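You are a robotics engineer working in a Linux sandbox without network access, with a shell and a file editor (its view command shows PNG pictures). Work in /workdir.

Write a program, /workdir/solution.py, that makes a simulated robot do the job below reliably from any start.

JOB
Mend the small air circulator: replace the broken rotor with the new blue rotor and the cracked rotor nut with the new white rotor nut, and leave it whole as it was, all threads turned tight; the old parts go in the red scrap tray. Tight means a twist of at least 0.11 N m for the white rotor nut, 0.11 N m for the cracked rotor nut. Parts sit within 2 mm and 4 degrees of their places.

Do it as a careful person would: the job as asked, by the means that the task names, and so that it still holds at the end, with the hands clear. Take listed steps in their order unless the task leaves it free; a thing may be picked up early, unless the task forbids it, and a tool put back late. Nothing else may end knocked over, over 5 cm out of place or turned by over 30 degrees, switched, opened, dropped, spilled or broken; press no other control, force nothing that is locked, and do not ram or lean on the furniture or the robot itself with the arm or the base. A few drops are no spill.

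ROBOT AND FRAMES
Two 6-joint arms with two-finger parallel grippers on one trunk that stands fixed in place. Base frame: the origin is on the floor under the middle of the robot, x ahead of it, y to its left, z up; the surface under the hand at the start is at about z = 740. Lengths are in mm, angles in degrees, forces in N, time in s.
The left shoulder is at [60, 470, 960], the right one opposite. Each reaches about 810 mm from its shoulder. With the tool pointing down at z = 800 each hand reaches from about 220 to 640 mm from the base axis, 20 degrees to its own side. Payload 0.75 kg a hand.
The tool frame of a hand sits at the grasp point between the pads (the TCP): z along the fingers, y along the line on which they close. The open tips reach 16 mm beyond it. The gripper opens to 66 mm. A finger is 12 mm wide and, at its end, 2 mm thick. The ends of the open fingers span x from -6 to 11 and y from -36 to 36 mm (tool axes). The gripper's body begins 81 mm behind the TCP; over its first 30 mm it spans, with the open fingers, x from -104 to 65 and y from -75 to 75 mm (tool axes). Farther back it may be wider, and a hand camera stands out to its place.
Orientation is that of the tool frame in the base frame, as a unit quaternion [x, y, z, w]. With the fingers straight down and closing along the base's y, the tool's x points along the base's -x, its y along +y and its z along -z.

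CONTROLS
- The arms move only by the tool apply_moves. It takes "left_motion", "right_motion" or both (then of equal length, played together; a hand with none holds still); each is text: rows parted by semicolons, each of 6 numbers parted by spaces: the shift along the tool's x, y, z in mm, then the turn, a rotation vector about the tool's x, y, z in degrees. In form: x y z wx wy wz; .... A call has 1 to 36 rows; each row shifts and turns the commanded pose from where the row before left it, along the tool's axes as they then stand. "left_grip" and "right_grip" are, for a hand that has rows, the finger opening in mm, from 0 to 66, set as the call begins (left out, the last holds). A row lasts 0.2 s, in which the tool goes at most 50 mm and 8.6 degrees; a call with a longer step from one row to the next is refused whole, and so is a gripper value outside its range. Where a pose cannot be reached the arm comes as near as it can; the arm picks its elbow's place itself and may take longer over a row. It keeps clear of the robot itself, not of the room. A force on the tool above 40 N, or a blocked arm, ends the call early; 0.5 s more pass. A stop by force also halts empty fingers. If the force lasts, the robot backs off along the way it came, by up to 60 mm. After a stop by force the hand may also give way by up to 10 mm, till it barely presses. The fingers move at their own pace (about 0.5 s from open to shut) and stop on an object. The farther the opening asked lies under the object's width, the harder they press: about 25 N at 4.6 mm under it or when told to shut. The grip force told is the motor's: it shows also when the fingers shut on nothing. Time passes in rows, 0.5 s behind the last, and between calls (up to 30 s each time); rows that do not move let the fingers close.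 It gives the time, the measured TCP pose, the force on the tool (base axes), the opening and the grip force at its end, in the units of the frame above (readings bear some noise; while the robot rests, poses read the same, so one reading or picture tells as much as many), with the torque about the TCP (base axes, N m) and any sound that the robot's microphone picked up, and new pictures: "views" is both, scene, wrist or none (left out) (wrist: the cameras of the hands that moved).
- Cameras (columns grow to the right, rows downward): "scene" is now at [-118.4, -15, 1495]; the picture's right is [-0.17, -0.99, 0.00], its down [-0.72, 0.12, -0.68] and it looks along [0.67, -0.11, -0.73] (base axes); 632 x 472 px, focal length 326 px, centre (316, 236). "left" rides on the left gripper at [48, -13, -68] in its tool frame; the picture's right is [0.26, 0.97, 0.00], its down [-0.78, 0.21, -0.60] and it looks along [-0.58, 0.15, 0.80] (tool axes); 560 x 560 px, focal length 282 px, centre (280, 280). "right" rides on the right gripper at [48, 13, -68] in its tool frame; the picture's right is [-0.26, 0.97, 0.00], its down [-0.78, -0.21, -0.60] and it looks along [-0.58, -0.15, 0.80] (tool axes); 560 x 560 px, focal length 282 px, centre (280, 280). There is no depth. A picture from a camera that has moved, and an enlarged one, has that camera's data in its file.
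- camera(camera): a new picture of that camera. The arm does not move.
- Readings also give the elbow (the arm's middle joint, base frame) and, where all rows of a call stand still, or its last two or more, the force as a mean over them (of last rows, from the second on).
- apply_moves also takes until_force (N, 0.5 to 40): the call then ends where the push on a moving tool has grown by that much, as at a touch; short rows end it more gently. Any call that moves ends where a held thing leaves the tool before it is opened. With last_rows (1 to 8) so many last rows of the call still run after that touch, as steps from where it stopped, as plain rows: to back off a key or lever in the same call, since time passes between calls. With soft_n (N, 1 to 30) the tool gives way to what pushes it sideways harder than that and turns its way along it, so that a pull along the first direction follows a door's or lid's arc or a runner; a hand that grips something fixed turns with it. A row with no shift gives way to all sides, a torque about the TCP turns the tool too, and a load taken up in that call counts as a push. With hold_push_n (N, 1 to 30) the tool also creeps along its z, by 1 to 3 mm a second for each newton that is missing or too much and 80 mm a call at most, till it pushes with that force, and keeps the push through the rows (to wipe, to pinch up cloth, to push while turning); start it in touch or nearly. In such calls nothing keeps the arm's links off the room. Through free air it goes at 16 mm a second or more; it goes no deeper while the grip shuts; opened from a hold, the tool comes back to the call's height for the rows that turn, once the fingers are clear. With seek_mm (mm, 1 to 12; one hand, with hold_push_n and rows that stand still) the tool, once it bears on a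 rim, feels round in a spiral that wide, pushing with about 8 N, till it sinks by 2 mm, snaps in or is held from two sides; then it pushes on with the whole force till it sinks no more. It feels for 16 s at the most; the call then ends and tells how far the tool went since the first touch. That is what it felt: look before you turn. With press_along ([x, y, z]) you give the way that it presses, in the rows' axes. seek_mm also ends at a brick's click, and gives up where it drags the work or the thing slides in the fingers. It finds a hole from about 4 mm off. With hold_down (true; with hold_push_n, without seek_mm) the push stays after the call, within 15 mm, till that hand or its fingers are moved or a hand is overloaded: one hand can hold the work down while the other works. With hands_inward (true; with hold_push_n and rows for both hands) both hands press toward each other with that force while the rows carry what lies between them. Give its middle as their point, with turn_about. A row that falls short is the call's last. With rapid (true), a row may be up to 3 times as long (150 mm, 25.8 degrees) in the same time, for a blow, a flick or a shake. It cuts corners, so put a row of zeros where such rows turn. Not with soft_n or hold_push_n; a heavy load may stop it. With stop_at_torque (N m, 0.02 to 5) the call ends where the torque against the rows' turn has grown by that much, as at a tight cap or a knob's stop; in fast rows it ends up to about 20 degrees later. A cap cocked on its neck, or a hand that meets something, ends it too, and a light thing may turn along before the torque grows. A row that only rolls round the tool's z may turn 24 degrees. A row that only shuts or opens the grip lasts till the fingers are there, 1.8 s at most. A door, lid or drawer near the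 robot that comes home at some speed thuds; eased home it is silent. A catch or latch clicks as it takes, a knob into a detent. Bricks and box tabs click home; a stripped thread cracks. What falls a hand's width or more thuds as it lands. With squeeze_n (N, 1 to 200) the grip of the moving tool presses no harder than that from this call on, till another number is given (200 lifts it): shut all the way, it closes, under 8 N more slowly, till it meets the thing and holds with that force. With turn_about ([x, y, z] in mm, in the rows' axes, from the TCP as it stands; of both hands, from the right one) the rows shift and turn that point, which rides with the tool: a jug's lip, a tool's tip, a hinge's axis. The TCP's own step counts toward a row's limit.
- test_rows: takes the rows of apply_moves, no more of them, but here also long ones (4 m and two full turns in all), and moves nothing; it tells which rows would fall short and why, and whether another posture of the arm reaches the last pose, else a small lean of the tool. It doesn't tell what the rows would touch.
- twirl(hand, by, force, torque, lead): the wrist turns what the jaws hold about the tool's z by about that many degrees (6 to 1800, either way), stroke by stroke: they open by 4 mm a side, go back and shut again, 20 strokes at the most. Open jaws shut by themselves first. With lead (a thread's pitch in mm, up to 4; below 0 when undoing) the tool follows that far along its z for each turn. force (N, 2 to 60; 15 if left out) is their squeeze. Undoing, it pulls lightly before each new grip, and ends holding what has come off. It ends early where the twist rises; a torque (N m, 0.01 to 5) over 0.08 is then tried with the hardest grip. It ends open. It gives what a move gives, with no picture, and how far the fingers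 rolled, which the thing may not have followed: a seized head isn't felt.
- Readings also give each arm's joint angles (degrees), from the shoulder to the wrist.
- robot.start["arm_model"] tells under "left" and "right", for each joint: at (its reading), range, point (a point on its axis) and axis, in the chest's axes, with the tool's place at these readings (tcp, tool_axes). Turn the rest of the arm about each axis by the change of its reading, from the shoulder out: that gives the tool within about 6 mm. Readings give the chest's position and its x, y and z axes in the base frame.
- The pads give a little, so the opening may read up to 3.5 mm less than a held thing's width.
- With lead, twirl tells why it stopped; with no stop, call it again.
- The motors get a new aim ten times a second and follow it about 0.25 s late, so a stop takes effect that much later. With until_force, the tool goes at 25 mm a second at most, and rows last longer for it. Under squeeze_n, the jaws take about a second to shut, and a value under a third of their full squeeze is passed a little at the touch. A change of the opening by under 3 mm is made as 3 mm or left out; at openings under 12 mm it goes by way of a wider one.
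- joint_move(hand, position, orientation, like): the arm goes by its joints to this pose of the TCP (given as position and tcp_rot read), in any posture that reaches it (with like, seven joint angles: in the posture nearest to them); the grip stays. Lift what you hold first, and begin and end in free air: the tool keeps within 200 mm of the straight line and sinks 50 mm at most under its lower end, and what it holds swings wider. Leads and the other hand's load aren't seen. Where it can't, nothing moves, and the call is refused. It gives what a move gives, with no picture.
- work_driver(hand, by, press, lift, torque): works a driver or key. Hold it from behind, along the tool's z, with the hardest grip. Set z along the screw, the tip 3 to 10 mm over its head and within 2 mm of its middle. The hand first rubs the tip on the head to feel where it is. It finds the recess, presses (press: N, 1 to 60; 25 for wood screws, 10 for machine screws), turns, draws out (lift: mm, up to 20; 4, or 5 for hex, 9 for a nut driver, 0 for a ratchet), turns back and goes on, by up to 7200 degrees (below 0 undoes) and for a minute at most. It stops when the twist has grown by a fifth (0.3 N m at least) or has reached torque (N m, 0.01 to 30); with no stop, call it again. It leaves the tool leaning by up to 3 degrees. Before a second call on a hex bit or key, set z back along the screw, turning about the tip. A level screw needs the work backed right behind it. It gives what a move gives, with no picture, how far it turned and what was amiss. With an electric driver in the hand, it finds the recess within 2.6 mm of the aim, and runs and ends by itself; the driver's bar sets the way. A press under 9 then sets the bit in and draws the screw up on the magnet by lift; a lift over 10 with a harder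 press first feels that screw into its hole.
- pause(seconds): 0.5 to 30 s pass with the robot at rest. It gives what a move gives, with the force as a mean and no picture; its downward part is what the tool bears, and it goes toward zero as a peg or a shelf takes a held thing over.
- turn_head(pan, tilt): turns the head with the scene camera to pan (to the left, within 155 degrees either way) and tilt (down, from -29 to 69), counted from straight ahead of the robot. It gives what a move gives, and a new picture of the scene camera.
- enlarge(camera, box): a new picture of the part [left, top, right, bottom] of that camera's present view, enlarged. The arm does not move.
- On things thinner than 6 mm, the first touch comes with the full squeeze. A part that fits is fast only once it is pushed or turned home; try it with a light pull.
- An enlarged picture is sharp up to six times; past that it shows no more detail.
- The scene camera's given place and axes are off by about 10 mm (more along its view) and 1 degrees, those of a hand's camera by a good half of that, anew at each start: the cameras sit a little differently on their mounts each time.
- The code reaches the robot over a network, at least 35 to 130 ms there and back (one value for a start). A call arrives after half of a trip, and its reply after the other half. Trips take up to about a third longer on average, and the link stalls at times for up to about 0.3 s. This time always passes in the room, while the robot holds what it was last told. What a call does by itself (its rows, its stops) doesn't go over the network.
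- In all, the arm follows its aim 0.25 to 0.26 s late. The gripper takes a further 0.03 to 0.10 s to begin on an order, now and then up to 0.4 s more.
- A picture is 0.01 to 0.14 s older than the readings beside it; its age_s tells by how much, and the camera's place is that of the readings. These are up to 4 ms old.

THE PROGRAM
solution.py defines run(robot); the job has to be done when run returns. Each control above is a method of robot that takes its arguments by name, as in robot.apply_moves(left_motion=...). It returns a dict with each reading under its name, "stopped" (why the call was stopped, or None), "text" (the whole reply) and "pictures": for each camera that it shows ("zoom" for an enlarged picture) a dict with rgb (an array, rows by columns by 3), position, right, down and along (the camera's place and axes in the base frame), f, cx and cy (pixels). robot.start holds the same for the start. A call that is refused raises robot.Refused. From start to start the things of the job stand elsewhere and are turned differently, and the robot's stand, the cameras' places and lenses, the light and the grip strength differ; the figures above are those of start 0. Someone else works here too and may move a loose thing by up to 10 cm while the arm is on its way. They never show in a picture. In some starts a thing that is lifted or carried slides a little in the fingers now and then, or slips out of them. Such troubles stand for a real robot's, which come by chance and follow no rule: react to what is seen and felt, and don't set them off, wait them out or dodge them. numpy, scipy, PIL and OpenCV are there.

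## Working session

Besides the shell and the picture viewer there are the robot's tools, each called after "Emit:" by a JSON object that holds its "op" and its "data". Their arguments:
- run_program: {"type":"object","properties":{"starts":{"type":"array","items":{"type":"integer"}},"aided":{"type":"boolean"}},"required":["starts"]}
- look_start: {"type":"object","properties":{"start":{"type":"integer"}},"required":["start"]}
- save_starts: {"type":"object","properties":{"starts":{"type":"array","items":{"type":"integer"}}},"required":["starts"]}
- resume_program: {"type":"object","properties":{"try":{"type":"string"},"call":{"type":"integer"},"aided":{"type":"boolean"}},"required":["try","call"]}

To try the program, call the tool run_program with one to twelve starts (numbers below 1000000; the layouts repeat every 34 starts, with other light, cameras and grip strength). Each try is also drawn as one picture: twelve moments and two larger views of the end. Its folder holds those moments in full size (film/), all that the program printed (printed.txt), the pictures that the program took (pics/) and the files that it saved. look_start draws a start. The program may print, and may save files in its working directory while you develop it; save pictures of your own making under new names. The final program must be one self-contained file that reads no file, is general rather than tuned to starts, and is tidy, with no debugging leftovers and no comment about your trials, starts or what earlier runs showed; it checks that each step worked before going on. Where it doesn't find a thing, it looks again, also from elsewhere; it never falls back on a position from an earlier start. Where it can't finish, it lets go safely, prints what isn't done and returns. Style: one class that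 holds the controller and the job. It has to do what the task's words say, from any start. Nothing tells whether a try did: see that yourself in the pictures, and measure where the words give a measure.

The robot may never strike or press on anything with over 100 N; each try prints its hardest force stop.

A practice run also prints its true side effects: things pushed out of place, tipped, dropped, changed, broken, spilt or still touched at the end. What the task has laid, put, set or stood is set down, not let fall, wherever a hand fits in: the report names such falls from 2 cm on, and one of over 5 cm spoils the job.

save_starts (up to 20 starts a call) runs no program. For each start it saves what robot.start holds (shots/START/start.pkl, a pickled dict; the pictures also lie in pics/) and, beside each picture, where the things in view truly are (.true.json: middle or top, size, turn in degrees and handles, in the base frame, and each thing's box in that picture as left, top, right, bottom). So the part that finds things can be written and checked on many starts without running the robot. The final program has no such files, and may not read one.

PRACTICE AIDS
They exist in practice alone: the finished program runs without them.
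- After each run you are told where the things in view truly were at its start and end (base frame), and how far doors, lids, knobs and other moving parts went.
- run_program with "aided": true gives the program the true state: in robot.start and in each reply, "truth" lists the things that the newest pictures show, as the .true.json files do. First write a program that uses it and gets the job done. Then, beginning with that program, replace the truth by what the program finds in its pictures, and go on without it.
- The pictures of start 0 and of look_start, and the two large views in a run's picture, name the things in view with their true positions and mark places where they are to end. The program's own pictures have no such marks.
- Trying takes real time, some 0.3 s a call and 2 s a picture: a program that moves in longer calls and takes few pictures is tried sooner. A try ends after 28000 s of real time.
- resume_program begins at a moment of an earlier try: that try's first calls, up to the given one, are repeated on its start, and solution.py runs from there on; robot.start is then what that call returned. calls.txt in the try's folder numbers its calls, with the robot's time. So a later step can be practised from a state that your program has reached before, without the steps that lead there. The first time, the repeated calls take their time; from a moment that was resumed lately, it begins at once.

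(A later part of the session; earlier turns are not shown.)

```bash
cd /workdir && cat src/parts.py
```

```text
    # ------------------------------------------------------------------ the things

    @staticmethod
    def make_thing(name, outline, pitch, state="fixed", seat=None, level=0, turns=(0,), grain=1.0, **sizes):
        """A thing that can be found by its outline, searched in steps of its pitch and at these turns.

        A loose thing also has a radius, a height, and a tint (log of red and of blue over green, and of brightness)
        on a patch of some radius. A part has the width and height of its grip, a seat in the fan,
        the height over that seat at which it enters it, and how far in it must be to have found its way.
        """
        return SimpleNamespace(name=name, outline=outline, pitch=pitch, state=state, seat=seat, level=level,
                               turns=turns, grain=grain, pose=frame(level * UP), proud=0, refuted=[],
                               seen=state != "missing", shaken=False, **sizes)

    def make_parts(self):
        make = self.make_thing
        nut = dict(pitch=2.5, seat=100 * UP, grain=3, radius=14, height=18, width=24.2, grip=5, entry=10, bite=1.8,
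                   pinch=0, patch=12)
        rotor = dict(pitch=4, seat=72 * UP, turns=range(-36, 36, 6), radius=63, height=28, width=30.8, grip=18,
                     entry=38, bite=4, pinch=1.5, patch=40)
        self.fan = make("fan", self.fan_outline, 2, radius=101)
        self.rim = make("fan's rim", self.round_outline, 2, radius=101)
        self.lugs = make("lugs", self.lug_outline, 1.5)
        self.tray = make("scrap tray", tray_outline, 8, "missing", turns=range(-90, 90, 6), grain=2.5, radius=85,
                         height=8, patch=90, tint=(0.65, -0.09, -0.07))
        self.pins = [make("guard pin", partial(silhouette, PIN, RED), 1.5, "fitted", lug + 93 * UP, grain=1.5,
                          radius=9, height=25, width=14.3, grip=16.5, entry=11, bite=7, pinch=0.5, latched=True,
                          patch=8, tint=(0.44, -0.63, 0.1))
                     for lug in LUGS]
        self.guard = make("guard", self.guard_outline, 3, "fitted", 94 * UP, turns=range(-90, 90, 3),
                          radius=101, height=42, width=40.7, grip=33, entry=7, bite=4.2, pinch=1.5,
                          patch=24, tint=(-0.36, 0, 0))
        self.old_nut = make("cracked rotor nut", lambda eye: self.nut_outline(self.old_nut, RED, eye), state="fitted",
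                            tint=(0.35, -0.32, -0.17), **nut)
        self.new_nut = make("white rotor nut", lambda eye: self.nut_outline(self.new_nut, WHITE, eye), state="missing",
                            tint=(0.02, -0.05, 0.41), **nut)
        self.old_rotor = make("broken rotor", partial(rotor_outline, YELLOW), state="fitted", tint=(0.12, -0.46, 0.2), **rotor)
        self.new_rotor = make("blue rotor", partial(rotor_outline, BLUE), state="missing", tint=(-0.37, 0.27, 0.15), **rotor)
        self.parts = [*self.pins, self.guard, self.old_nut, self.old_rotor, self.new_nut, self.new_rotor]
        self.follow_fan()

    def fan_outline(self, eye):
        if self.guard.state != "fitted":
            return np.vstack([rim_outline(100, 2.9, 102), ring(100 * UP, 74.9, DARK, 60)])
        rows = rim_outline(104.2, 3.35)
        for pin, lug in zip(self.pins, LUGS):
            if pin.state == "fitted":
                head = far_side(ring(lug + 115.9 * UP, 8.5, ORANGE, 40), eye)
                rows = np.vstack([rows[norm((rows[:, :3] - lug)[:, :2], axis=1) > 13], head])
        return rows

    def round_outline(self, eye):
        """What the fan shows at any turn."""
        if self.guard.state != "fitted":
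            return np.vstack([ring(100 * UP, 82, WHITE, 120), ring(100 * UP, 74.9, DARK, 60)])
        return np.vstack([ring(104.2 * UP, 82, WHITE, 120), far_side(ring(134.2 * UP, 20.9, TEAL, 48), eye)])

    def lug_outline(self, eye):
        rows = self.fan_outline(eye)
        return rows[norm(rows[:, :2], axis=1) > 83]

    def guard_outline(self, eye):
        """The hub, and for the turn the pins: they hang straight in the held guard, but may lean in one that lies."""
        held = self.guard.state == "held"
        rows = [far_side(ring(40.2 * UP, 20.9, TEAL, 60 if held else 180), eye)]
        rim = rim_outline(10.2, 3.35)
        for pin, lug in zip(self.pins, LUGS):
            if pin.state == "fitted":
                foot = lug - 0.8 * held * UP
                rows.append(placed(frame(foot), silhouette(PIN[3:], RED, eye - foot))[::1 if held else 2])
                rim = rim[norm((rim[:, :3] - lug)[:, :2], axis=1) > 13]
        return np.vstack(rows + [rim] * held)

    @staticmethod
    def nut_outline(nut, colour, eye):
        """In the hand's shade a nut's own colour doesn't stand out."""
        return silhouette(NUT, ANY if nut.state == "held" else colour, eye)

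    def seat_of(self, part):
        return carry(self.fan.pose, part.seat)

    def host_of(self, part):
        """What to look at for a part's seat: off the shaft, the fan's turn matters too."""
        return self.fan if part in self.pins else self.rim

    def follow_fan(self):
        for part in self.parts:
            if part.state == "fitted":
                part.pose, part.level = self.fan.pose @ frame(part.seat + part.proud * UP), part.seat[2] + part.proud

    def locate(self, view, thing, span):
        """Measure a standing thing within span of where it is believed to be. Tells whether it is there."""
        body = self.fan if thing is self.rim else thing
        pose = upright(np.r_[body.pose[:2, 3], body.level], turn_of(body.pose))
        pose = self.scan(view, thing, pose, span, thing.turns)[1]
        relative = inv(view.pose) @ pose
        distance = norm(carry(relative, thing.outline(inv(relative)[:3, 3])[:, :3]), axis=1).mean()
        doubt = 8 if thing.shaken else 1 if view.camera == "right" else 3
        turn = 4 if len(thing.turns) > 1 else 1.5 if thing is self.fan else 0.01
        result = self.match(view, relative, thing.outline, [4, 4, 0.8 * doubt, 0.3 * doubt, 0.3 * doubt, turn],
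                            max(4, 1.5 * thing.pitch * view.focal / distance), grain=thing.grain)
        found = result.hits >= 15 and result.share > 0.55 and result.odds < 25
        if found:
            body.pose = view.pose @ result.pose
        if body is self.fan:
            self.follow_fan()
        return found

    def sight(self, arm, thing, span=10):
        """Take a picture from the hand and locate the thing in it."""
        view = self.look(arm, thing.pose[:3, 3] + 10 * UP if thing.radius < 20 else None)
        if arm.held:
            relative = inv(self.lens(arm, arm.fit)) @ arm.held.in_hand
            self.hide(view, carry(relative, arm.held.outline(inv(relative)[:3, 3])[:, :3]))
        return self.locate(view, thing, span)

    def confirm(self, arm, thing, span=14):
        if not self.sight(arm, thing, span):
            raise Setback("the %s isn't seen where it should be" % thing.name)

    def survey(self):
        """Measure the fan from above its middle: its place by the rim, then its turn by the lugs."""
        arm, fan = self.right, self.fan
        self.park(self.left)
        for _ in range(4):
            heading = turn_of(fan.pose)
            pose = aim(fan.pose[:3, 3] + 8 * along(heading), heading)
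            self.travel(arm, self.raised(arm, pose, 175 if self.guard.state == "fitted" else 158), grip=66)
            view = self.look(arm)
            if self.locate(view, self.rim, 60):
                score, fan.pose = self.scan(view, self.lugs, fan.pose, 0, np.arange(-60, 110) - heading)
                if score > (0.35 if abs(turn_of(fan.pose) - heading) < 4 else 0.7) and self.locate(view, fan, 2):
                    return
        raise Setback("the fan isn't seen where it should be")

    def measure_hold(self, arm):
        """Measure how the held part sits in the fingers. Tells whether it was seen."""
        part = arm.held
        view = self.look(arm, carry(self.tool(arm), self.pinch(part)) if part.radius < 20 else None)
        pinch = inv(part.in_hand) @ frame(self.pinch(part))
        jacobian = slopes(lambda x: step_of(pinch @ nudge(x) @ inv(pinch)), np.zeros(6))[1]
        spread = jacobian @ np.diag(np.square([2, 0.5, 2, 0.7, 3, 3 if part.radius > 20 else 1])) @ jacobian.T
        relative = inv(self.lens(arm, arm.fit)) @ part.in_hand
        starts = [(2, 0), (5, 0), (10, 0)] + [(4, turn) for turn in (-3, 3) if part is self.guard]
        result = max((self.match(view, relative, part.outline, spread * reach / 2, reach * view.focal / 110,
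                                 np.eye(6)[5] * turn, part.grain) for reach, turn in starts),
                     key=lambda result: result.hits - result.odds)
        seen = result.hits >= 15 and result.share > 0.6
        if seen:
            part.in_hand = self.lens(arm, arm.fit) @ result.pose
        return seen

    def lose(self, arm):
        """The held part is gone from the fingers: expect it straight below."""
        part, arm.held = arm.held, None
        pose = self.tool(arm) @ part.in_hand
        part.state = "fitted" if norm(self.seat_of(part)[:2] - pose[:2, 3]) < 8 else "missing"
        part.pose, part.shaken = upright(pose[:3, 3] * [1, 1, 0], turn_of(pose)), True
        part.proud = THREAD_LENGTH * (part in (self.old_nut, self.new_nut))
        self.follow_fan()
        raise Setback("the %s slipped out of the fingers" % part.name)

    def search(self, thing):
        """Look for a missing thing with the head and from a hand where it last was; then from the hands all over."""
        places = [thing.pose[:3, 3] * [1, 1, 0]] if thing.seen else []
        if len(thing.refuted) > 1:
            places += [np.array([20.0, y, 0]) for y in (-380, -130, 100, 330)]
        views = []
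        for place in places:
            for arm in sorted(self.arms, key=lambda arm: norm(place - self.mount(arm)[:3, 3])):
                if arm.views and not arm.held:
                    self.park(self.other(arm))
                    self.travel(arm, self.outlook(arm, place, 0, 0, 220), grip=66)
                    views.append(self.look(arm))
                    break
        for arm in self.arms:
            self.park(arm)
        score, place, view = max((self.likeliest(view, thing) for view in views + [self.overview()]),
                                 key=lambda find: find[0])
        if score < 0.15:
            thing.refuted.append(self.fan.pose[:2, 3])
            raise Setback("the %s isn't seen" % thing.name)
        thing.state, thing.level, thing.seen = "loose", self.floor(place), True
        guess = upright(np.r_[place, thing.level], turn_of(thing.pose))
        score, pose = self.scan(view, thing, guess, thing.patch, thing.turns)
        thing.pose = pose if score > 0.3 else guess

    def likeliest(self, view, thing):
        """The best score for the thing's tint in the view, with its place and the view."""
        for x, y, radius, top in self.bulk(thing):
            hull = np.vstack([ring([x, y, 0], 0.8 * radius, ANY), ring([x, y, top], radius + 2, ANY)])
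            self.hide(view, carry(inv(view.pose), hull[:, :3]))
        score, places = self.tint_map(view, thing, -30 * along(90), 560)
        places = places[..., :2]
        on_board = ((BOARD[0] + 12 < places) & (places < BOARD[1] - 12)).all(-1)
        near = thing.seen & (norm(places - thing.pose[:2, 3], axis=-1) < 130)
        score *= (np.abs(places[..., 0]) < 220) * (0.2 + 0.4 * near + 0.4 * (on_board | (thing is self.guard)))
        for place in thing.refuted[1:]:
            score *= norm(places - place, axis=-1) > 15
        best = np.unravel_index(score.argmax(), score.shape)
        return score[best] / (1 if thing.seen else 0.6), places[best], view

    def floor(self, place):
        """The height of the tray's floor at this place, or the board's, or that of the table beside it."""
        if self.tray.seen and self.beside_tray(place) < 0:
            return TRAY_FLOOR
        return 0 if (BOARD[0] < place[:2]).all() and (place[:2] < BOARD[1]).all() else GUARD_REST[2]

    def beside_tray(self, place):
        """How far a place lies outside the tray's rim."""
        return (np.abs(carry(inv(self.tray.pose), np.r_[place[:2], 0])[:2]) - TRAY).max()

    # ------------------------------------------------------------------ planning

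    @staticmethod
    def pinch(part):
        """The point between the pads that lies on the held part's axis."""
        return np.array([part.pinch, 0, 11.0])

    def grip_pose(self, part, place, heading, lean, roll=0):
        """The tool's pose for holding the part upright with its foot at the place."""
        height = part.grip + 8 * np.sin(np.radians(lean)) + 5 * np.cos(np.radians(lean))
        return aim(place + height * UP, heading, lean) @ upright(0, -roll) @ frame(-self.pinch(part))

    @staticmethod
    def carry_pose(part, target, heading):
        """The tool's pose that stands the held part at the target; without a heading, turned like it, too."""
        tool = inv(part.in_hand)
        if heading is None:
            return target @ tool
        return upright(target[:3, 3], heading + 90 - bearing(tool[:3, 1])) @ tool

    def bulk(self, but):
        """Upright cylinders round all that stands about, but for one part."""
        rows = [np.c_[carry(self.fan.pose, FAN_BULK[:, :3] * [1, 1, 0])[:, :2], FAN_BULK[:, 2:]],
                [[x, y, 16, 12] for x, y, _ in HOLDERS]]
        rows += [[[*part.pose[:2, 3], part.radius, part.level + part.height]] for part in self.parts
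                 if part is not but and (part.state == "loose" or part.state == "fitted" == self.guard.state)]
        return np.vstack(rows)

    def clearance(self, arm, part, pose):
        """How far the open hand keeps from the tray's rim and from all else at this pose."""
        fingers = mirrored(FINGER_CORNERS + [0, part.width / 2 + 7, 0])
        points = carry(pose, np.vstack([fingers, mirrored(BODY_CORNERS), carry(arm.lens, CAMERA_CORNERS)]))
        bulk = self.bulk(part)
        beside = norm(points[:, None, :2] - bulk[:, :2], axis=2) - bulk[:, 2]
        return min(points[len(fingers):, 2].min() - 27, np.maximum(beside - 2, points[:, 2:] - bulk[:, 3]).min())

    def heading_for(self, arm, part, place, lean):
        """The most fitting heading at which the arm can hold the part at this place and above it, or None."""
        best = self.azimuth(arm, place)
        if part is self.guard:
            headings = [turn_of(self.fan.pose) if place[2] > 50 else 0 if part.state != "loose" else turn_of(part.pose)]
        elif part in self.pins and place[2] > 50:
            headings = np.linspace(turn_of(self.fan.pose), best, 5)
        else:
            headings = best + np.array(sorted(range(-120, 121, 15), key=abs))
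        poses = [self.grip_pose(part, place, heading, lean) for heading in headings]
        rooms = [10 if place[2] > 50 else min(self.clearance(arm, part, pose), 10) for pose in poses]
        for k in sorted(range(len(poses)), key=lambda k: 0.4 * k - rooms[k]):
            if rooms[k] > 3 and all(self.joints_for(arm, shifted(poses[k], lift * UP), 10) is not None
                                    for lift in (part.entry + 20, 0)):
                return headings[k]
        return None

    def plan(self, arm, part, places, leans=range(0, 51, 5)):
        """The least lean at which the arm can hold the part at all these places, with a heading for each."""
        for lean in leans:
            headings = [self.heading_for(arm, part, place, lean) for place in places]
            if None not in headings:
                return SimpleNamespace(lean=lean, headings=headings)
        return None

    def least_lean(self, part, heading):
        """How far the right hand must lean to reach a part on the fan at this heading."""
        for lean in range(45):
            if self.joints_for(self.right, self.grip_pose(part, part.pose[:3, 3] + 8 * UP, heading, lean), 4) is not None:
                break
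        return lean

    def free_spot(self, part, arms):
        """A free spot on the board that these arms reach, with the fingers as upright as may be."""
        bulk = self.bulk(part)
        spots = [np.array([x, y, 0.0]) for x in range(-160, -50, 10) for y in range(-100, 300, 10)]
        spots.sort(key=lambda spot: max(norm(spot - self.mount(arm)[:3, 3]) for arm in arms))
        for margin, leans in ((20, (0, 10)), (20, (20,)), (10, (0, 10, 20, 30, 40))):
            for spot in spots:
                room = min((norm(bulk[:, :2] - spot[:2], axis=1) - bulk[:, 2]).min(), self.beside_tray(spot))
                if room > part.radius + margin and all(
                        self.plan(arm, part, [spot], [part.lean] if arm.held is part else leans) for arm in arms):
                    return spot
        raise Setback("there is no room to set the %s down" % part.name)
```

```bash
cd /workdir && sed -n 1,290p src/job.py
```

```text
    # ------------------------------------------------------------------ handling

    def approach(self, arm, part, heading, lean, roll=0):
        """Look at the part from just above, and bring the open fingers round it."""
        for _ in range(3):
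            place = part.pose[:3, 3]
            pose = self.grip_pose(part, place, heading, lean, roll)
            self.travel(arm, self.raised(arm, pose, pose[2, 3] + HOVER), grip=part.width + 14)
            if part.state == "fitted":
                self.confirm(arm, self.host_of(part))
            if not self.sight(arm, part, 5 if part.state == "fitted" else 30):
                if part.shaken or part.state != "fitted":
                    part.state = "missing"
                    part.refuted.append(place[:2])
                part.shaken = True
                raise Setback("the %s isn't where it was seen" % part.name)
            if norm(part.pose[:3, 3] - place) < 10:
                break
        part.refuted.clear()
        pose = self.grip_pose(part, part.pose[:3, 3], heading, lean, roll)
        if part.level < 50 and self.clearance(arm, part, pose) < 2:
            raise Setback("there is no room for the hand at the %s" % part.name)
        if not self.move(arm, pose) or norm(self.settle(arm, self.pinch(part), carry(pose, self.pinch(part)), 1, 4)) > 4:
            raise Setback("the fingers met something on the way to the %s" % part.name)
        self.relax(arm)

    def shut_on(self, arm, part):
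        self.set_grip(arm, 0)
        if abs(arm.gap - part.width) > 2.8:
            self.set_grip(arm, part.width + 14)
            raise Setback("the fingers didn't close on the %s" % part.name)

    def take_over(self, arm, part):
        """Note that the part now rides with the hand, midway between the pads."""
        part.in_hand = inv(self.tool(arm)) @ part.pose
        part.in_hand[1, 3] -= carry(part.in_hand, (part.grip + 5) * UP)[1]
        arm.held, part.state, part.shaken = part, "held", False

    def pick(self, arm, part, plan):
        lift = part.entry + 15 if part.state == "fitted" else 15
        self.approach(arm, part, plan.headings[0], plan.lean)
        self.shut_on(arm, part)
        self.take_over(arm, part)
        if part is self.guard and part.level > 50 and self.holds_fast(arm, 6):
            self.release(arm, "fitted", part.level)
            for pin in self.pins:
                pin.latched = None
            raise Setback("the guard is still held by a pin")
        self.rise(arm, lift)

    def release(self, arm, state, level):
        part, arm.held = arm.held, None
        pose = self.tool(arm) @ part.in_hand
        part.pose, part.level, part.state = upright(np.r_[pose[:2, 3], level], turn_of(pose)), level, state
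        self.set_grip(arm, part.width + 14)
        self.follow_fan()
        self.rise(arm, part.height - part.grip + 10)

    def set_down(self, arm, target, heading):
        part = arm.held
        self.travel(arm, shifted(self.carry_pose(part, target, heading), 30 * UP))
        self.measure_hold(arm)
        self.move(arm, shifted(self.carry_pose(part, target, heading), -0.5 * UP), pace=10, free=False)
        self.release(arm, "loose", target[2, 3])

    def insert(self, arm, host, seat, heading):
        """Bring the held part into its seat in the host. Where it is blocked, tap on the likeliest untried place."""
        part = arm.held
        self.travel(arm, shifted(self.carry_pose(part, host.pose @ frame(seat), heading), (part.entry + 15) * UP))
        if not self.measure_hold(arm):
            raise Setback("the %s isn't seen in the fingers" % part.name)
        if part is not self.guard:
            self.confirm(arm, self.host_of(part) if host is self.fan else host, 8)
        foot, mouth = part.in_hand[:3, 3], carry(host.pose, seat + part.entry * UP)
        self.move(arm, shifted(self.carry_pose(part, host.pose @ frame(seat), heading), (part.entry + 6) * UP))
        slant = self.slant(arm, foot)
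        places = np.array([[x, y, 0] for x in range(-12, 13) for y in range(-12, 13)]) / 3
        odds = np.exp(-norm(places, axis=1) ** 2 / 3.5)
        for _ in range(7):
            offset = places[(np.exp(-norm(places[:, None] - places, axis=2) ** 4) @ odds).argmax()]
            self.settle(arm, foot, mouth + offset + 3.5 * slant, 0.45, 8)
            landing = carry(self.tool(arm), foot) - mouth
            if self.lower(arm, foot, mouth[2] - 1.5, 3, slant) < mouth[2] + 1 and self.sinks(arm, foot, mouth[2]):
                return
            odds *= 1 - 0.85 * np.exp(-norm(places - landing + landing[2] * slant, axis=1) ** 4)
            here = carry(self.tool(arm), foot)
            self.creep(arm, foot, here + (mouth[2] + 3.5 - here[2]) * slant)
        raise Setback("the %s doesn't go into its place" % part.name)

    def sinks(self, arm, foot, mouth):
        """Lower the held part on from the mouth of its seat. Tells whether it has found its way in.

        Half way down, the guard is stirred till its pins drop into their holes: left on the lugs, they would topple.
        """
        part = arm.held
        if part is not self.guard:
            return (self.lower(arm, foot, mouth - part.bite - 2.5, 3) < mouth - part.bite
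                    or part is self.new_nut and self.holds_fast(arm))
        for depth, least, force, radius in ((3, 1.2, 1.5, 2.4), (9, part.bite, 3, 1.5)):
            self.lower(arm, foot, mouth - depth, force)
            if carry(self.tool(arm) @ part.in_hand, LUGS)[:, 2].max() > mouth - least:
                return False
            self.stir(arm, foot, radius)
        return True

    def holds_fast(self, arm, force=4):
        """Pull lightly on the held part. Tells whether it stayed; otherwise the hand is a little higher now."""
        foot = arm.held.in_hand[:3, 3]
        low = carry(self.tool(arm), foot)
        for pull in range(0, force + 1, 2):
            self.creep(arm, foot, low + 5 * UP, -pull)
            if carry(self.tool(arm), foot)[2] > low[2] + 2.8:
                return False
        self.relax(arm)
        return True

    def need(self, arm, part, places, leans=range(0, 51, 5)):
        plan = self.plan(arm, part, places, leans)
        if plan is None:
            raise Setback("the %s hand finds no way to hold the %s" % (arm.name, part.name))
        self.park(self.other(arm))
        return plan

    def carry_to(self, arm, part, place):
        """Pick the part up unless it is in the hand. Gives the heading for holding it at the place."""
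        if arm.held is not part:
            if part.state == "missing":
                self.search(part)
            plan = self.need(arm, part, [part.pose[:3, 3], place])
            part.lean = plan.lean
            self.pick(arm, part, plan)
        return self.need(arm, part, [place], [part.lean]).headings[0]

    def bring_within_reach(self, arm, part, place, leans):
        """Have a part stand where this arm can pick it up for the place, moving it with either arm if need be."""
        if part.state == "missing":
            self.search(part)
        if arm.held is part and not self.plan(arm, part, [place], [part.lean]):
            carrier = arm
        elif arm.held is part or part.state != "held" and self.plan(arm, part, [part.pose[:3, 3], place], leans):
            return
        else:
            plans = [(plan.lean, k) for k, other in enumerate(self.arms)
                     if (plan := self.plan(other, part, [part.pose[:3, 3]]))]
            carrier = next((other for other in self.arms if other.held is part), None)
            if carrier is None and not plans:
                raise Setback("neither hand can get at the %s" % part.name)
            carrier = carrier or self.arms[min(plans)[1]]
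        self.set_aside(carrier, part, self.arms)

    def set_aside(self, arm, part, arms):
        spot = self.free_spot(part, arms)
        self.set_down(arm, frame(spot), self.carry_to(arm, part, spot))

    # ------------------------------------------------------------------ turning

    def stand_over(self, part, roll):
        """Bring the open right hand round a part on the fan's axis, as upright as the reach allows."""
        heading = self.azimuth(self.right, part.pose[:3, 3])
        part.lean = self.least_lean(part, heading)
        self.park(self.left)
        self.approach(self.right, part, heading, part.lean, roll)

    def twist(self, part, roll, push=0, pace=21):
        """Roll the right hand to this angle from its arm's bearing, while it pushes down on the part."""
        arm = self.right
        path = np.linspace(arm.q, np.r_[arm.q[:5], -roll], int(abs(roll + arm.q[5]) / pace) + 2)
        self.follow(arm, [arm.q] * (2 if push else 0) + list(path), wound=self.winding(arm, self.pinch(part), push),
                    rapid=True)
        if self.stop and "left the tool" not in self.stop:
            raise Setback("the hand was stopped at the %s" % part.name)

    def let_go(self, part):
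        self.relax(self.right)
        self.set_grip(self.right, part.width + 14)

    def wrench(self, part, turn, push):
        """Turn a part on the fan's axis while pushing down on it. Gives how far the fan turned along."""
        before = turn_of(self.fan.pose)
        self.stand_over(part, -turn / 2)
        self.shut_on(self.right, part)
        self.twist(part, turn / 2, push, pace=4)
        self.let_go(part)
        self.fan.pose = self.fan.pose @ upright(0, turn / 2)
        self.survey()
        return wrapped(turn_of(self.fan.pose) - before)

    def turn_fan_back(self):
        """Turn the closed fan by the guard's hub to how it stood; should the hub slip, bear some of its weight."""
        for pull in (1, 2, 3, 4):
            turn = turn_of(self.fan.pose)
            if abs(turn) > 12:
                self.wrench(self.guard, -turn, -pull)
        if abs(turn_of(self.fan.pose)) > 25:
            raise Setback("the fan doesn't turn back on its board")

    def swing_back(self, nut, roll):
        """Let go of the nut, turn the open hand back and centre it for the next stroke."""
        arm, point = self.right, self.pinch(nut)
        self.let_go(nut)
        self.twist(nut, roll)
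        self.sight(arm, self.rim, 6)
        self.settle(arm, point, carry(self.grip_pose(nut, nut.pose[:3, 3], 0, nut.lean), point), 0.8, 4)
        self.relax(arm)

    def follow_thread(self, nut, turn):
        nut.proud = np.clip(nut.proud + turn / 360 * THREAD_PITCH, 0, THREAD_LENGTH)
        self.follow_fan()

    def unscrew(self):
        arm, nut = self.right, self.old_nut
        if nut.state != "fitted":
            return
        self.survey()
        for push in (10, 16, 22) if nut.proud == 0 else ():
            turned = self.wrench(nut, 28, push)
            if turned < 8:
                break
            self.wrench(nut, -turned, 0)
        self.stand_over(nut, -STROKE)
        turns = nut.proud / THREAD_PITCH
        while turns < 2 * THREAD_LENGTH / THREAD_PITCH:
            self.shut_on(arm, nut)
            self.twist(nut, STROKE, 8)
            self.follow_thread(nut, 2 * STROKE)
            turns += STROKE / 180
            if turns > THREAD_LENGTH / THREAD_PITCH + 0.7 and self.comes_off(nut):
                return
            self.swing_back(nut, -STROKE)
        raise Setback("the cracked nut doesn't come off")

    def comes_off(self, nut):
        """Lift the gripped nut a little, and keep it if the fan stays behind."""
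        arm, low = self.right, self.tool(self.right)
        self.take_over(arm, nut)
        self.rise(arm, 10)
        if self.tool(arm)[2, 3] > low[2, 3] + 5 and self.sight(arm, self.rim, 4):
            nut.lean, nut.in_hand = 0, frame(nut.in_hand[:3, 3], aim(0, 0)[:3, :3])
            self.rise(arm, 12)
            return True
        self.move(arm, low, free=False)
        arm.held, nut.state = None, "fitted"
        return False

    def screw_on(self):
        """Run the white nut down till its twist shows it tight, and find it tight again under a new grip."""
        arm, nut = self.right, self.new_nut
        self.survey()
        self.stand_over(nut, STROKE)
        tight = False
        for _ in range(14):
            self.shut_on(arm, nut)
            if nut.proud - STROKE / 180 * THREAD_PITCH > 0.5:
                self.turn_down(nut, STROKE, -STROKE, 21)
            else:
                was_tight = tight
                end, tight = self.feel_down(nut, 3 if tight else 10)
                if was_tight and tight and STROKE - end < 40:
                    self.let_go(nut)
                    return
            self.swing_back(nut, STROKE)
        raise Setback("the white nut doesn't get tight")

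    def turn_down(self, nut, start, end, pace):
        """Turn the nut on with the fan pressed down. Gives its twist beyond the wrist's usual friction."""
        self.twist(nut, end, 10, pace)
        self.follow_thread(nut, end - start)
        self.twists.append(self.now["right_ft_torque"][2])
        return self.twists[-1] - np.median(self.twists)

    def feel_down(self, nut, step):
        """Make a stroke in short steps till the twist is high, or stays raised as the fan slips.

        Gives the last roll, and whether that happened.
        """
        roll, raised = STROKE, 0
        while roll - step >= -STROKE:
            twist = self.turn_down(nut, roll, roll - step, 8)
            roll, raised = roll - step, raised + step if twist > TIGHT else 0
            if twist > 1.8 * TIGHT or raised > 22:
                return roll, True
            step = 3.5 if twist > 0.6 * TIGHT else min(2 * step, 10)
        return roll, False

    # ------------------------------------------------------------------ the steps

    def prepare(self):
        for arm in self.arms:
            self.park(arm)
```

```bash
cd /workdir && sed -n 290,540p src/job.py; cat dev/tail.py dev/res.py dev/y2.py dev/p3.py
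```

```text
            self.park(arm)
        if not self.right.views:
            self.find_fan()
            self.calibrate(self.right, RIGHT_OUTLOOKS)
            self.park(self.right)
        if not self.left.views:
            self.calibrate(self.left, LEFT_OUTLOOKS)
        for thing in (self.new_nut, self.new_rotor, self.tray):
            self.search(thing)

    def loosen_pin(self, pin):
        """Draw a pin out of its catch, and leave it standing in the guard's lug to ride along."""
        for _ in range(3 if pin.latched is not False else 0):
            self.pry_pin(pin)
            if not pin.latched:
                pin.latched = False
                return
        if pin.latched:
            raise Setback("the guard pin doesn't come loose")

    def pry_pin(self, pin):
        """Grip the pin with the fingertips on the lug and lean the hand back, so that they lever it out.

        That force stays within the fan, which a pull would tip.
        """
        arm, point, place, heading = self.right, self.pinch(pin), self.seat_of(pin), turn_of(self.fan.pose)
        if self.least_lean(pin, heading) > 3:
            heading += np.copysign(45, self.azimuth(arm, place) - heading)
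        self.park(self.left)
        self.approach(arm, pin, heading, self.least_lean(pin, heading))
        self.set_grip(arm, pin.width + 4)
        self.lower(arm, point, pin.level + 13, 4)
        self.shut_on(arm, pin)
        start, pivot, leaned = self.tool(arm), carry(self.tool(arm), point), 0
        for loose in (not pin.latched for _ in range(6)):
            self.lean_over(start, pivot, heading, leaned + np.array([1.3, 2.7, 4]), self.winding(arm, point, 5))
            leaned += 4
            if loose and (leaned > 12 or pin.latched is False):
                break
        low = carry(self.tool(arm), point)
        for pull in (0, 2):
            if not pin.latched and carry(self.tool(arm), point)[2] < low[2] + 0.8:
                self.creep(arm, point, low + 2 * UP, -pull)
        self.lower(arm, point, low[2] + 2.5, 2, self.slant(arm, point))
        self.relax(arm)
        self.set_grip(arm, pin.width + 10)
        if norm(carry(self.tool(arm), point)[:2] - low[:2]) > 2.5:
            self.settle(arm, point, low + 1.5 * UP, 1.5, 3)
        self.rise(arm, 20)

    def lean_over(self, start, pivot, heading, angles, wound):
        """Lean the right hand from its starting pose through these angles, about a pivot."""
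        arm = self.right
        path = [self.joints_for(arm, frame(pivot, spin(along(heading - 90) * angle)) @ shifted(start, -pivot))
                for angle in angles]
        self.follow(arm, [arm.q] + [q for q in path if q is not None], wound=wound)

    def lay_guard_aside(self):
        for pin in self.pins if self.guard.state == "fitted" else ():
            self.loosen_pin(pin)
        self.carry_to(self.right, self.guard, GUARD_REST)
        self.set_down(self.right, frame(GUARD_REST), None)

    def scrap(self, part, offset):
        """Lay an old part in the tray with the left hand, and see that it is there."""
        arm = self.left
        if part is self.old_nut:
            self.unscrew()
        if part.state == "missing":
            self.search(part)
        if part.level != TRAY_FLOOR or part.state == "held":
            self.bring_within_reach(arm, part, carry(self.tray.pose, offset), range(0, 36, 5))
            heading = self.carry_to(arm, part, carry(self.tray.pose, offset))
            self.travel(arm, self.raised(arm, self.carry_pose(part, self.tray.pose @ frame(offset), heading), 150))
            self.find_tray()
            self.set_down(arm, self.tray.pose @ frame(offset), heading)
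        self.check_tray([part])

    def find_tray(self):
        view = self.overview()
        if not self.locate(view, self.tray, 110):
            self.search(self.tray)
            raise Setback("the scrap tray isn't where it was seen")
        return view

    def check_tray(self, parts):
        self.park(self.left)
        view = self.find_tray()
        for part in parts:
            score, places = self.tint_map(view, part, self.tray.pose[:3, 3], 140)
            best = np.unravel_index(score.argmax(), score.shape)
            part.state = "scrapped" if score[best] > 0.15 and self.beside_tray(places[best]) < -8 else "missing"
            if part.state == "missing":
                raise Setback("the %s isn't seen in the tray" % part.name)

    def fit_rotor(self):
        arm, rotor = self.right, self.new_rotor
        self.bring_within_reach(arm, rotor, self.seat_of(rotor), range(0, 21, 5))
        heading = self.carry_to(arm, rotor, self.seat_of(rotor))
        self.insert(arm, self.fan, rotor.seat, heading)
        self.move(arm, self.carry_pose(rotor, frame(self.seat_of(rotor)), heading), pace=6, free=False)
        self.release(arm, "fitted", rotor.seat[2])
        self.check_seat(rotor)

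    def check_seat(self, part):
        """Look from above the fan whether the part sits right down in its place."""
        self.survey()
        part.shaken = not self.sight(self.right, part, 4) or norm(part.pose[:3, 3] - self.seat_of(part)) > 2.5
        if part.shaken:
            raise Setback("the %s isn't seen sitting in its place" % part.name)

    def fit_nut(self):
        if self.new_nut.state != "fitted":
            self.start_nut()
        self.screw_on()
        self.check_seat(self.new_nut)

    def start_nut(self):
        arm, nut = self.right, self.new_nut
        self.bring_within_reach(arm, nut, self.seat_of(nut), range(0, 21, 5))
        heading = self.carry_to(arm, nut, self.seat_of(nut))
        self.insert(arm, self.fan, nut.seat, heading)
        foot = nut.in_hand[:3, 3]
        axis = frame(carry(self.tool(arm), foot))
        self.move(arm, axis @ upright(0, -30) @ inv(axis) @ self.tool(arm), free=False, wound=self.winding(arm, foot, 3))
        if not self.holds_fast(arm):
            raise Setback("the white nut doesn't take the thread")
        nut.proud = THREAD_LENGTH
        self.release(arm, "fitted", nut.seat[2])

    def fit_guard(self):
        """The guard in the hand hides the fan, so the fan is measured first."""
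        arm, guard = self.right, self.guard
        if arm.held is guard:
            self.set_down(arm, frame(GUARD_REST), None)
        self.survey()
        self.carry_to(arm, guard, self.seat_of(guard))
        self.insert(arm, self.fan, guard.seat, None)
        self.relax(arm)
        self.release(arm, "fitted", guard.seat[2])
        self.check_seat(guard)

    def fasten_guard(self):
        for _ in range(2):
            for pin in self.pins[::-1]:
                if not pin.latched:
                    self.press_pin(pin)
            self.turn_fan_back()

    def press_pin(self, pin):
        """Press the pin with the shut fingertips till its catch is heard, or it bears more than any catch would."""
        arm, top, tip = self.right, self.seat_of(pin) + 24.5 * UP, np.array([3.0, 0, 16])
        plan = self.need(arm, pin, [self.seat_of(pin)])
        pose = aim(top, plan.headings[0], plan.lean) @ frame(-tip)
        self.travel(arm, self.raised(arm, pose, pose[2, 3] + 14), grip=pin.width + 14)
        self.confirm(arm, self.fan)
        if not self.sight(arm, pin, 4):
            raise Setback("the guard pin isn't seen standing in its lug")
        self.set_grip(arm, 0)
        self.settle(arm, tip, pin.pose[:3, 3] + 30 * UP, 1, 5)
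        for force in (8, 16, 26):
            if not pin.latched:
                height = self.lower(arm, tip, top[2] - 4, force)
                pin.latched = pin.latched or force > 20 and self.now["right_wrist_force"][2] > 15 and height < top[2] + 2
        self.relax(arm)
        self.rise(arm, 20)
        if not pin.latched:
            raise Setback("the guard pin doesn't snap home")

    def check_all(self):
        """Look once more at the closed fan and the tray, and bring the hands clear."""
        for part, offset in self.scrap_places():
            if part.state != "scrapped":
                self.scrap(part, offset)
        self.check_seat(self.guard)
        self.park(self.right)
        self.check_tray([self.old_nut, self.old_rotor])

    def scrap_places(self):
        return [(self.old_nut, [-75, 0, TRAY_FLOOR]), (self.old_rotor, [30, 0, TRAY_FLOOR])]

    def steps(self):
        return [("finding the fan and the parts", self.prepare),
                ("taking off the guard", self.lay_guard_aside),
                *[("putting the %s in the tray" % part.name, partial(self.scrap, part, offset))
                  for part, offset in self.scrap_places()],
                ("fitting the blue rotor", self.fit_rotor),
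                ("screwing the white nut on tight", self.fit_nut),
                ("fitting the guard", self.fit_guard),
                ("pressing the guard pins home", self.fasten_guard),
                ("checking the work", self.check_all)]

    # ------------------------------------------------------------------ the job

    def withdraw(self):
        """Stop pressing and bring both hands clear of the work."""
        for arm in self.arms:
            if self.tool(arm)[2, 3] < 150:
                self.relax(arm)
                if not arm.held and arm.gap > 5:
                    self.set_grip(arm, min(arm.gap + 5, 66))
                self.rise(arm, 40)
        for arm in self.arms:
            self.park(arm)

    def recover(self):
        """After a setback, draw back and see whether the fan still stands where it did."""
        self.withdraw()
        if self.right.views:
            before = self.fan.pose
            if self.locate(self.overview(), self.rim, 110) and norm((self.fan.pose - before)[:2, 3]) < 8:
                self.fan.pose = before
                self.follow_fan()
            if not self.right.held:
                self.survey()

    def attempt(self, name, step):
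        for tries in range(6):
            try:
                if tries:
                    self.recover()
                step()
                return True
            except (Setback, ValueError, cv2.error) as setback:
                print("While %s: %s." % (name, setback))
        return False

    def give_up(self):
        """Set down whatever is in the hands, and bring them clear."""
        with suppress(Setback):
            self.withdraw()
        for arm in self.arms:
            with suppress(Setback):
                if arm.held is self.guard:
                    self.set_down(arm, frame(GUARD_REST), None)
                elif arm.held:
                    self.set_aside(arm, arm.held, [arm])
            with suppress(Setback):
                self.park(arm)

    def run(self):
        steps = self.steps()
        for k, (name, step) in enumerate(steps):
            if not self.attempt(name, step):
                self.give_up()
                print("Not done: %s." % "; ".join(name for name, _ in steps[k:]))
                return
        print("The air circulator is mended.")

import pickle, sys, time, traceback, os
np.set_printoptions(precision=1,suppress=True,linewidth=200)
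class Logged:
    def __init__(self, robot):
        self._r=robot; self.start=robot.start; self.Refused=robot.Refused
        self.log=[('start',{},self._strip(robot.start),None)]; self.tag=None; self.base=0
    def _strip(self,r):
        d=dict(r)
        if d.get('pictures'): d['pictures']={c:{k:v for k,v in p.items() if k!='rgb'} for c,p in d['pictures'].items()}
        return d
    def n(self): return self.base+len(self.log)-1
    def __getattr__(self,n):
        f=getattr(self._r,n)
        def g(**k):
            r=f(**k); self.log.append((n,k,self._strip(r),self.tag))
            if r.get('stopped'): print('  STOP',self.n(),n,r['stopped'][:110])
            snd=[l for l in r.get('text','').split('\n') if 'sound' in l.lower() or 'heard' in l.lower()]
            if snd: print('  SOUND',self.n(),r.get('heard'))
            return r
        return g
    def save(self): pickle.dump(self.log,open('log.pkl','wb'))
def things(s): return [s.fan,s.tray,*s.parts]
def dump(s,name='state'):
    T=things(s)
    d=dict(head=s.head_error,origin=s.origin,greys=s.greys,true0=s.true0,n=s.robot.n(),arms=[{k:v for k,v in vars(a).items() if k!='held'}|{'held':[i for i,t in enumerate(T) if t is a.held]} for a in s.arms],
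           things=[{k:v for k,v in vars(t).items() if k in('pose','state','level','proud','refuted','in_hand','lean','latched','seen','shaken','width')} for t in T])
    pickle.dump(d,open(name+'.pkl','wb'));print('== dump',name,'call',s.robot.n(),'t',s.now['t'])
def load(s,f):
    d=pickle.load(open('/workdir/runs/'+f+'.pkl','rb'));T=things(s);s.origin,s.greys,s.true0=d['origin'],d['greys'],d['true0']
    s.head_error=d.get('head',np.eye(4))
    if s.robot: s.robot.base=d['n']
    for t,x in zip(T,d['things']): vars(t).update(x)
    for a,x in zip(s.arms,d['arms']): vars(a).update(x);a.wound=x.get('wound',0);a.friction=x.get('friction',FRICTION.copy());a.held=T[x['held'][0]] if x['held'] else None
TN={'guard':'front guard',"fan's rim":'small fan body','fan':'small fan body','scrap tray':'red scrap tray'}
def truth(s,name,near=None):
    L=[(np.r_[t['centre'][:2],t['foot_top_z'][0]]-s.true0,t['yaw'],t['tilt']) for t in s.robot.log[-1][2].get('truth',[]) if t['name']==TN.get(name,name) and 'centre' in t]
    if near is not None: L=sorted(L,key=lambda x:norm(x[0]-near))[:1]
    return ' '.join('%s y%d t%d'%(p.round().astype(int).tolist(),y+90,t) for p,y,t in L)
def tr(s,*names):
    s.call('camera',camera='scene');return ' | '.join(n+' '+truth(s,n) for n in names)
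def ps(P): return '%s y%.1f t%.1f'%(P[:3,3],turn_of(P),np.degrees(np.arccos(min(1,P[2,2]))))
def st(s,a,p=np.zeros(3)):
    return '%d pt %s lag %s F %s Mz %.2f gap %.1f'%(s.robot.n(),carry(s.tool(a),p),a.command-s.aim_for(a,a.q),np.array(s.now[a.name+'_wrist_force']),s.now[a.name+'_ft_torque'][2],a.gap)
def spy(s,verbose=True):
    last={};M=Mender
    def match(view,relative,shape,*a,**k):
        r=M.match(s,view,relative,shape,*a,**k);last.update(r=r,view=view,shape=shape,rs=last.get('rs',[])[-3:]+[r]);return r
    def show():
        r=last['r'];return 'h%d s%.2f o%.0f'%(r.hits,r.share,r.odds)
    def save(tag):
        v,r=last['view'],last['r'];im=np.clip(v.image*s.greys[v.camera],0,255)[...,::-1].astype(np.uint8).copy()
        for u in s.project(v,carry(r.pose,last['shape'](inv(r.pose)[:3,3])[:,:3])):
            if abs(u).max()<2000: cv2.circle(im,(int(u[0]),int(u[1])),1,(0,255,0) if s.shown(v,u) else (0,0,255),-1)
        cv2.imwrite('o_%03d_%s.jpg'%(s.robot.n(),tag.replace(' ','_')),im)
        raw=np.clip(v.image*s.greys[v.camera],0,255)[...,::-1].round().astype(np.uint8)
        pickle.dump(dict(view={k:x for k,x in vars(v).items() if k not in('image','hidden')},png=cv2.imencode('.png',raw)[1],hid=cv2.imencode('.png',v.hidden)[1],grey=s.greys[v.camera],tag=tag,pose=r.pose,before=last.get('before')),open('o_%03d.pkl'%s.robot.n(),'wb'))
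    def locate(view,thing,span):
        last['before']=dict(pose=thing.pose,level=thing.level,span=span,states=[p.state for p in s.parts])
        ok=M.locate(s,view,thing,span)
        save(thing.name)
        print('  ',s.robot.n(),'loc' if ok else 'NOLOC',thing.name,show(),ps(view.pose@last['r'].pose),'T',truth(s,thing.name,(s.fan if thing is s.rim else thing).pose[:3,3]));return ok
    def measure_hold(arm):
        p=arm.held;b=p.in_hand;last['before']=dict(in_hand=b,lens=s.lens(arm,arm.fit),states=[p.state for p in s.parts]);ok=M.measure_hold(s,arm);save('held '+p.name)
        print('  ',s.robot.n(),'hold' if ok else 'NOHOLD',p.name,show(),'d',step_of(p.in_hand@inv(b))[3:],p.in_hand[:3,3]-b[:3,3],ps(s.tool(arm)@p.in_hand),'T',truth(s,p.name,(s.tool(arm)@p.in_hand)[:3,3]));return ok
    def sight_scene(arm,view,share):
        last['before']=None;ok=M.sight_scene(s,arm,view,share);save('cal');print('%s%d/%.2f'%('' if ok else 'NO',last['r'].hits,last['r'].share),end=' ');return ok
    def search(t):
        M.search(s,t);print('   search',t.name,ps(t.pose),'T',truth(s,t.name))
    def plan(arm,part,places,leans=range(0,51,5)):
        return M.plan(s,arm,part,places,leans)
    def approach(arm,part,heading,lean,roll=0):
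        print('  ',s.robot.n(),'approach',arm.name,part.name,'hd %.0f lean %d roll %d'%(heading,lean,roll));M.approach(s,arm,part,heading,lean,roll)
    def shut_on(arm,part):
        try: M.shut_on(s,arm,part)
        finally:
            if part.state!='fitted' or 'nut' not in part.name or VERBOSE: print('   shut',st(s,arm,s.pinch(part)))
    def creep(arm,point,goal,push=0):
        r=M.creep(s,arm,point,goal,push)
        if sys._getframe(1).f_code.co_name=='lower': lows.append('%.1f/%.1f'%(carry(s.tool(arm),point)[2],s.now[arm.name+'_wrist_force'][2]))
        elif sys._getframe(1).f_code.co_name!='settle': print('  ',s.robot.n(),'creep',goal,push,'err',carry(s.tool(arm),point)-goal,'Fz',s.now[arm.name+'_wrist_force'][2])
        else: errs.append(carry(s.tool(arm),point)-goal)
        return r
    errs=[];lows=[]
    def lower(arm,point,level,force,way=UP):
        lows.clear();a=carry(s.tool(arm),point);r=M.lower(s,arm,point,level,force,way)
        print('  ',s.robot.n(),'lower',a,'to %.1f/%d:'%(level,force),*lows,carry(s.tool(arm),point)[:2]);return r
    def settle(arm,point,goal,slack=.6,tries=10):
        errs.clear();e0=carry(s.tool(arm),point)-goal;r=M.settle(s,arm,point,goal,slack,tries)
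        if slack<.6: print('   settle',e0,len(errs),*errs[-2:],'fr',(arm.friction*100).astype(int))
        return r
    def twist(nut,end,push=0,pace=21):
        start=-s.right.q[5];r=M.twist(s,nut,end,push,pace)
        if s.right.gap<30 and abs(end-start)<12 and s.now['right_ft_torque'][2]<np.median(s.twists+[.08])+.1: print('%.2f'%s.now['right_ft_torque'][2],end=' ')
        elif s.right.gap<30 or nut is s.guard: print('   tw',s.robot.n(),'%.0f'%(end-start),'p%.1f'%nut.proud,carry(s.tool(s.right),s.pinch(nut))-nut.pose[:3,3],'Mz',s.now['right_ft_torque'][2],'j6 %.2f'%((s.right.command-s.right.q)[5]),tr(s,nut.name,'fan') if VERBOSE and 'white' in nut.name else '')
        return r
    def let_go(part):
        M.let_go(s,part)
        if part in s.pins: print('   letgo',st(s,s.right,s.pinch(part)),tr(s,'fan','guard','guard pin'))
    def tint_map(view,t,centre,span):
        r=M.tint_map(s,view,t,centre,span)
        if span<200: print('   tint',t.name,'%.2f'%r[0].max(),r[1].reshape(-1,3)[r[0].argmax()],'T',truth(s,t.name))
        return r
    def lose(arm):
        print('   LOSE',arm.held.name,ps(s.tool(arm)@arm.held.in_hand));M.lose(s,arm)
    for f in (tint_map,let_go,lose,match,locate,measure_hold,sight_scene,search,approach,shut_on,creep,twist,settle,lower): setattr(s,f.__name__,f)
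VERBOSE=False
def go(s,first=0,last=99):
    for k,(name,step) in list(enumerate(s.steps()))[first:last]:
        print('##',k,name)
        def noisy():
            try: step()
            except Setback as e:
                print('  SETBACK',s.robot.n(),[(p.name,p.state,ps(p.pose),truth(s,p.name)) for p in s.parts if p.state=='missing' or p.name in str(e) and 'slipped' in str(e)]);raise
        if not s.attempt(name,noisy): print('GAVE UP');return
        dump(s,'s%02d'%(k+1))
    for a in s.arms: s.park(a)
def run(robot):
    r=Logged(robot); out=sys.stdout; sys.stdout=open('out.txt','w',buffering=1); t0=time.time()
    try:
        s=Mender(r);spy(s);s.true0=np.array([[*t['centre'][:2],749] for t in s.now.get('truth',[]) if t['name']=='small fan body']+[[0,0,749]])[0]
        main(s)
    except Exception: traceback.print_exc(file=sys.stdout)
    finally: print('real time',round(time.time()-t0),'cpu',round(time.process_time()));r.save(); sys.stdout.close(); sys.stdout=out
import glob
def resume(s):
    """find the dump that matches this moment"""
    if s.now['t']<1: return 0
    L=[]
    for f in sorted(glob.glob('/workdir/runs/*/s[01]*.pkl'))[::-1]:
        d=pickle.load(open(f,'rb'));L.append((abs(d['arms'][1]['q']-s.right.q).max()+abs(d['arms'][0]['q']-s.left.q).max(),len(L),f))
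    e,_,f=min(L);print('resumed',f[14:],e)
    if e>2: raise Exception('no dump')
    load(s,f[14:-4]);return int(f[-6:-4])
def main(s):
    go(s,resume(s),LAST)
LAST=99;VERBOSE=False
def pz(s):
    s.call('camera',camera='right')
    T=s.robot.log[-1][2].get('truth',[])
    P=sorted([t for t in T if t['name']=='guard pin' and 'centre' in t],key=lambda t:t['centre'][1]);s.tilt=max(t['tilt'] for t in P)
    G=s.tool(s.right)@s.guard.in_hand
    return '%d%s g%s e%s'%(s.robot.n(),[(int(t['centre'][2]-749-12),t['tilt']) for t in P],truth(s,'guard'),carry(G,LUGS)[:,2])
def main(s):
    arm,guard=s.right,s.guard
    if not resume(s):
        s.park(s.left);s.park(s.right);s.find_fan();s.calibrate(s.right,RIGHT_OUTLOOKS);print()
        print('## 1');s.attempt('off',s.lay_guard_aside);dump(s,'s02')
    rng=np.random.default_rng(int(s.now['t']*10));out=[]
    def stir(arm,point,radius):
        a=pz(s);Mender.stir(s,arm,point,radius);out.append(a+' -> '+pz(s))
    s.stir=stir
    for j in range(3):
      s.survey();s.carry_to(arm,guard,s.seat_of(guard));P=s.fan.pose
      for k in range(4):
        off=np.r_[rng.normal(size=2)*.8,0,0,0,rng.normal()*.4];out.clear()
        s.fan.pose=P@nudge(off)
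        try: s.insert(arm,s.fan,guard.seat,None)
        except Setback as e: print('SETBACK',e)
        s.relax(arm);pz(s)
        print('TRIAL',off[[0,1,5]],'fan',truth(s,'fan'),*['\n   TT '+o for o in out])
        if s.tilt>30: return
        if k<3 or j<2: s.rise(arm,25)
      s.fan.pose=P
      if j<2: s.set_down(arm,frame(GUARD_REST),None)
    s.release(arm,'fitted',94);s.survey();s.fasten_guard();s.park(arm)
```

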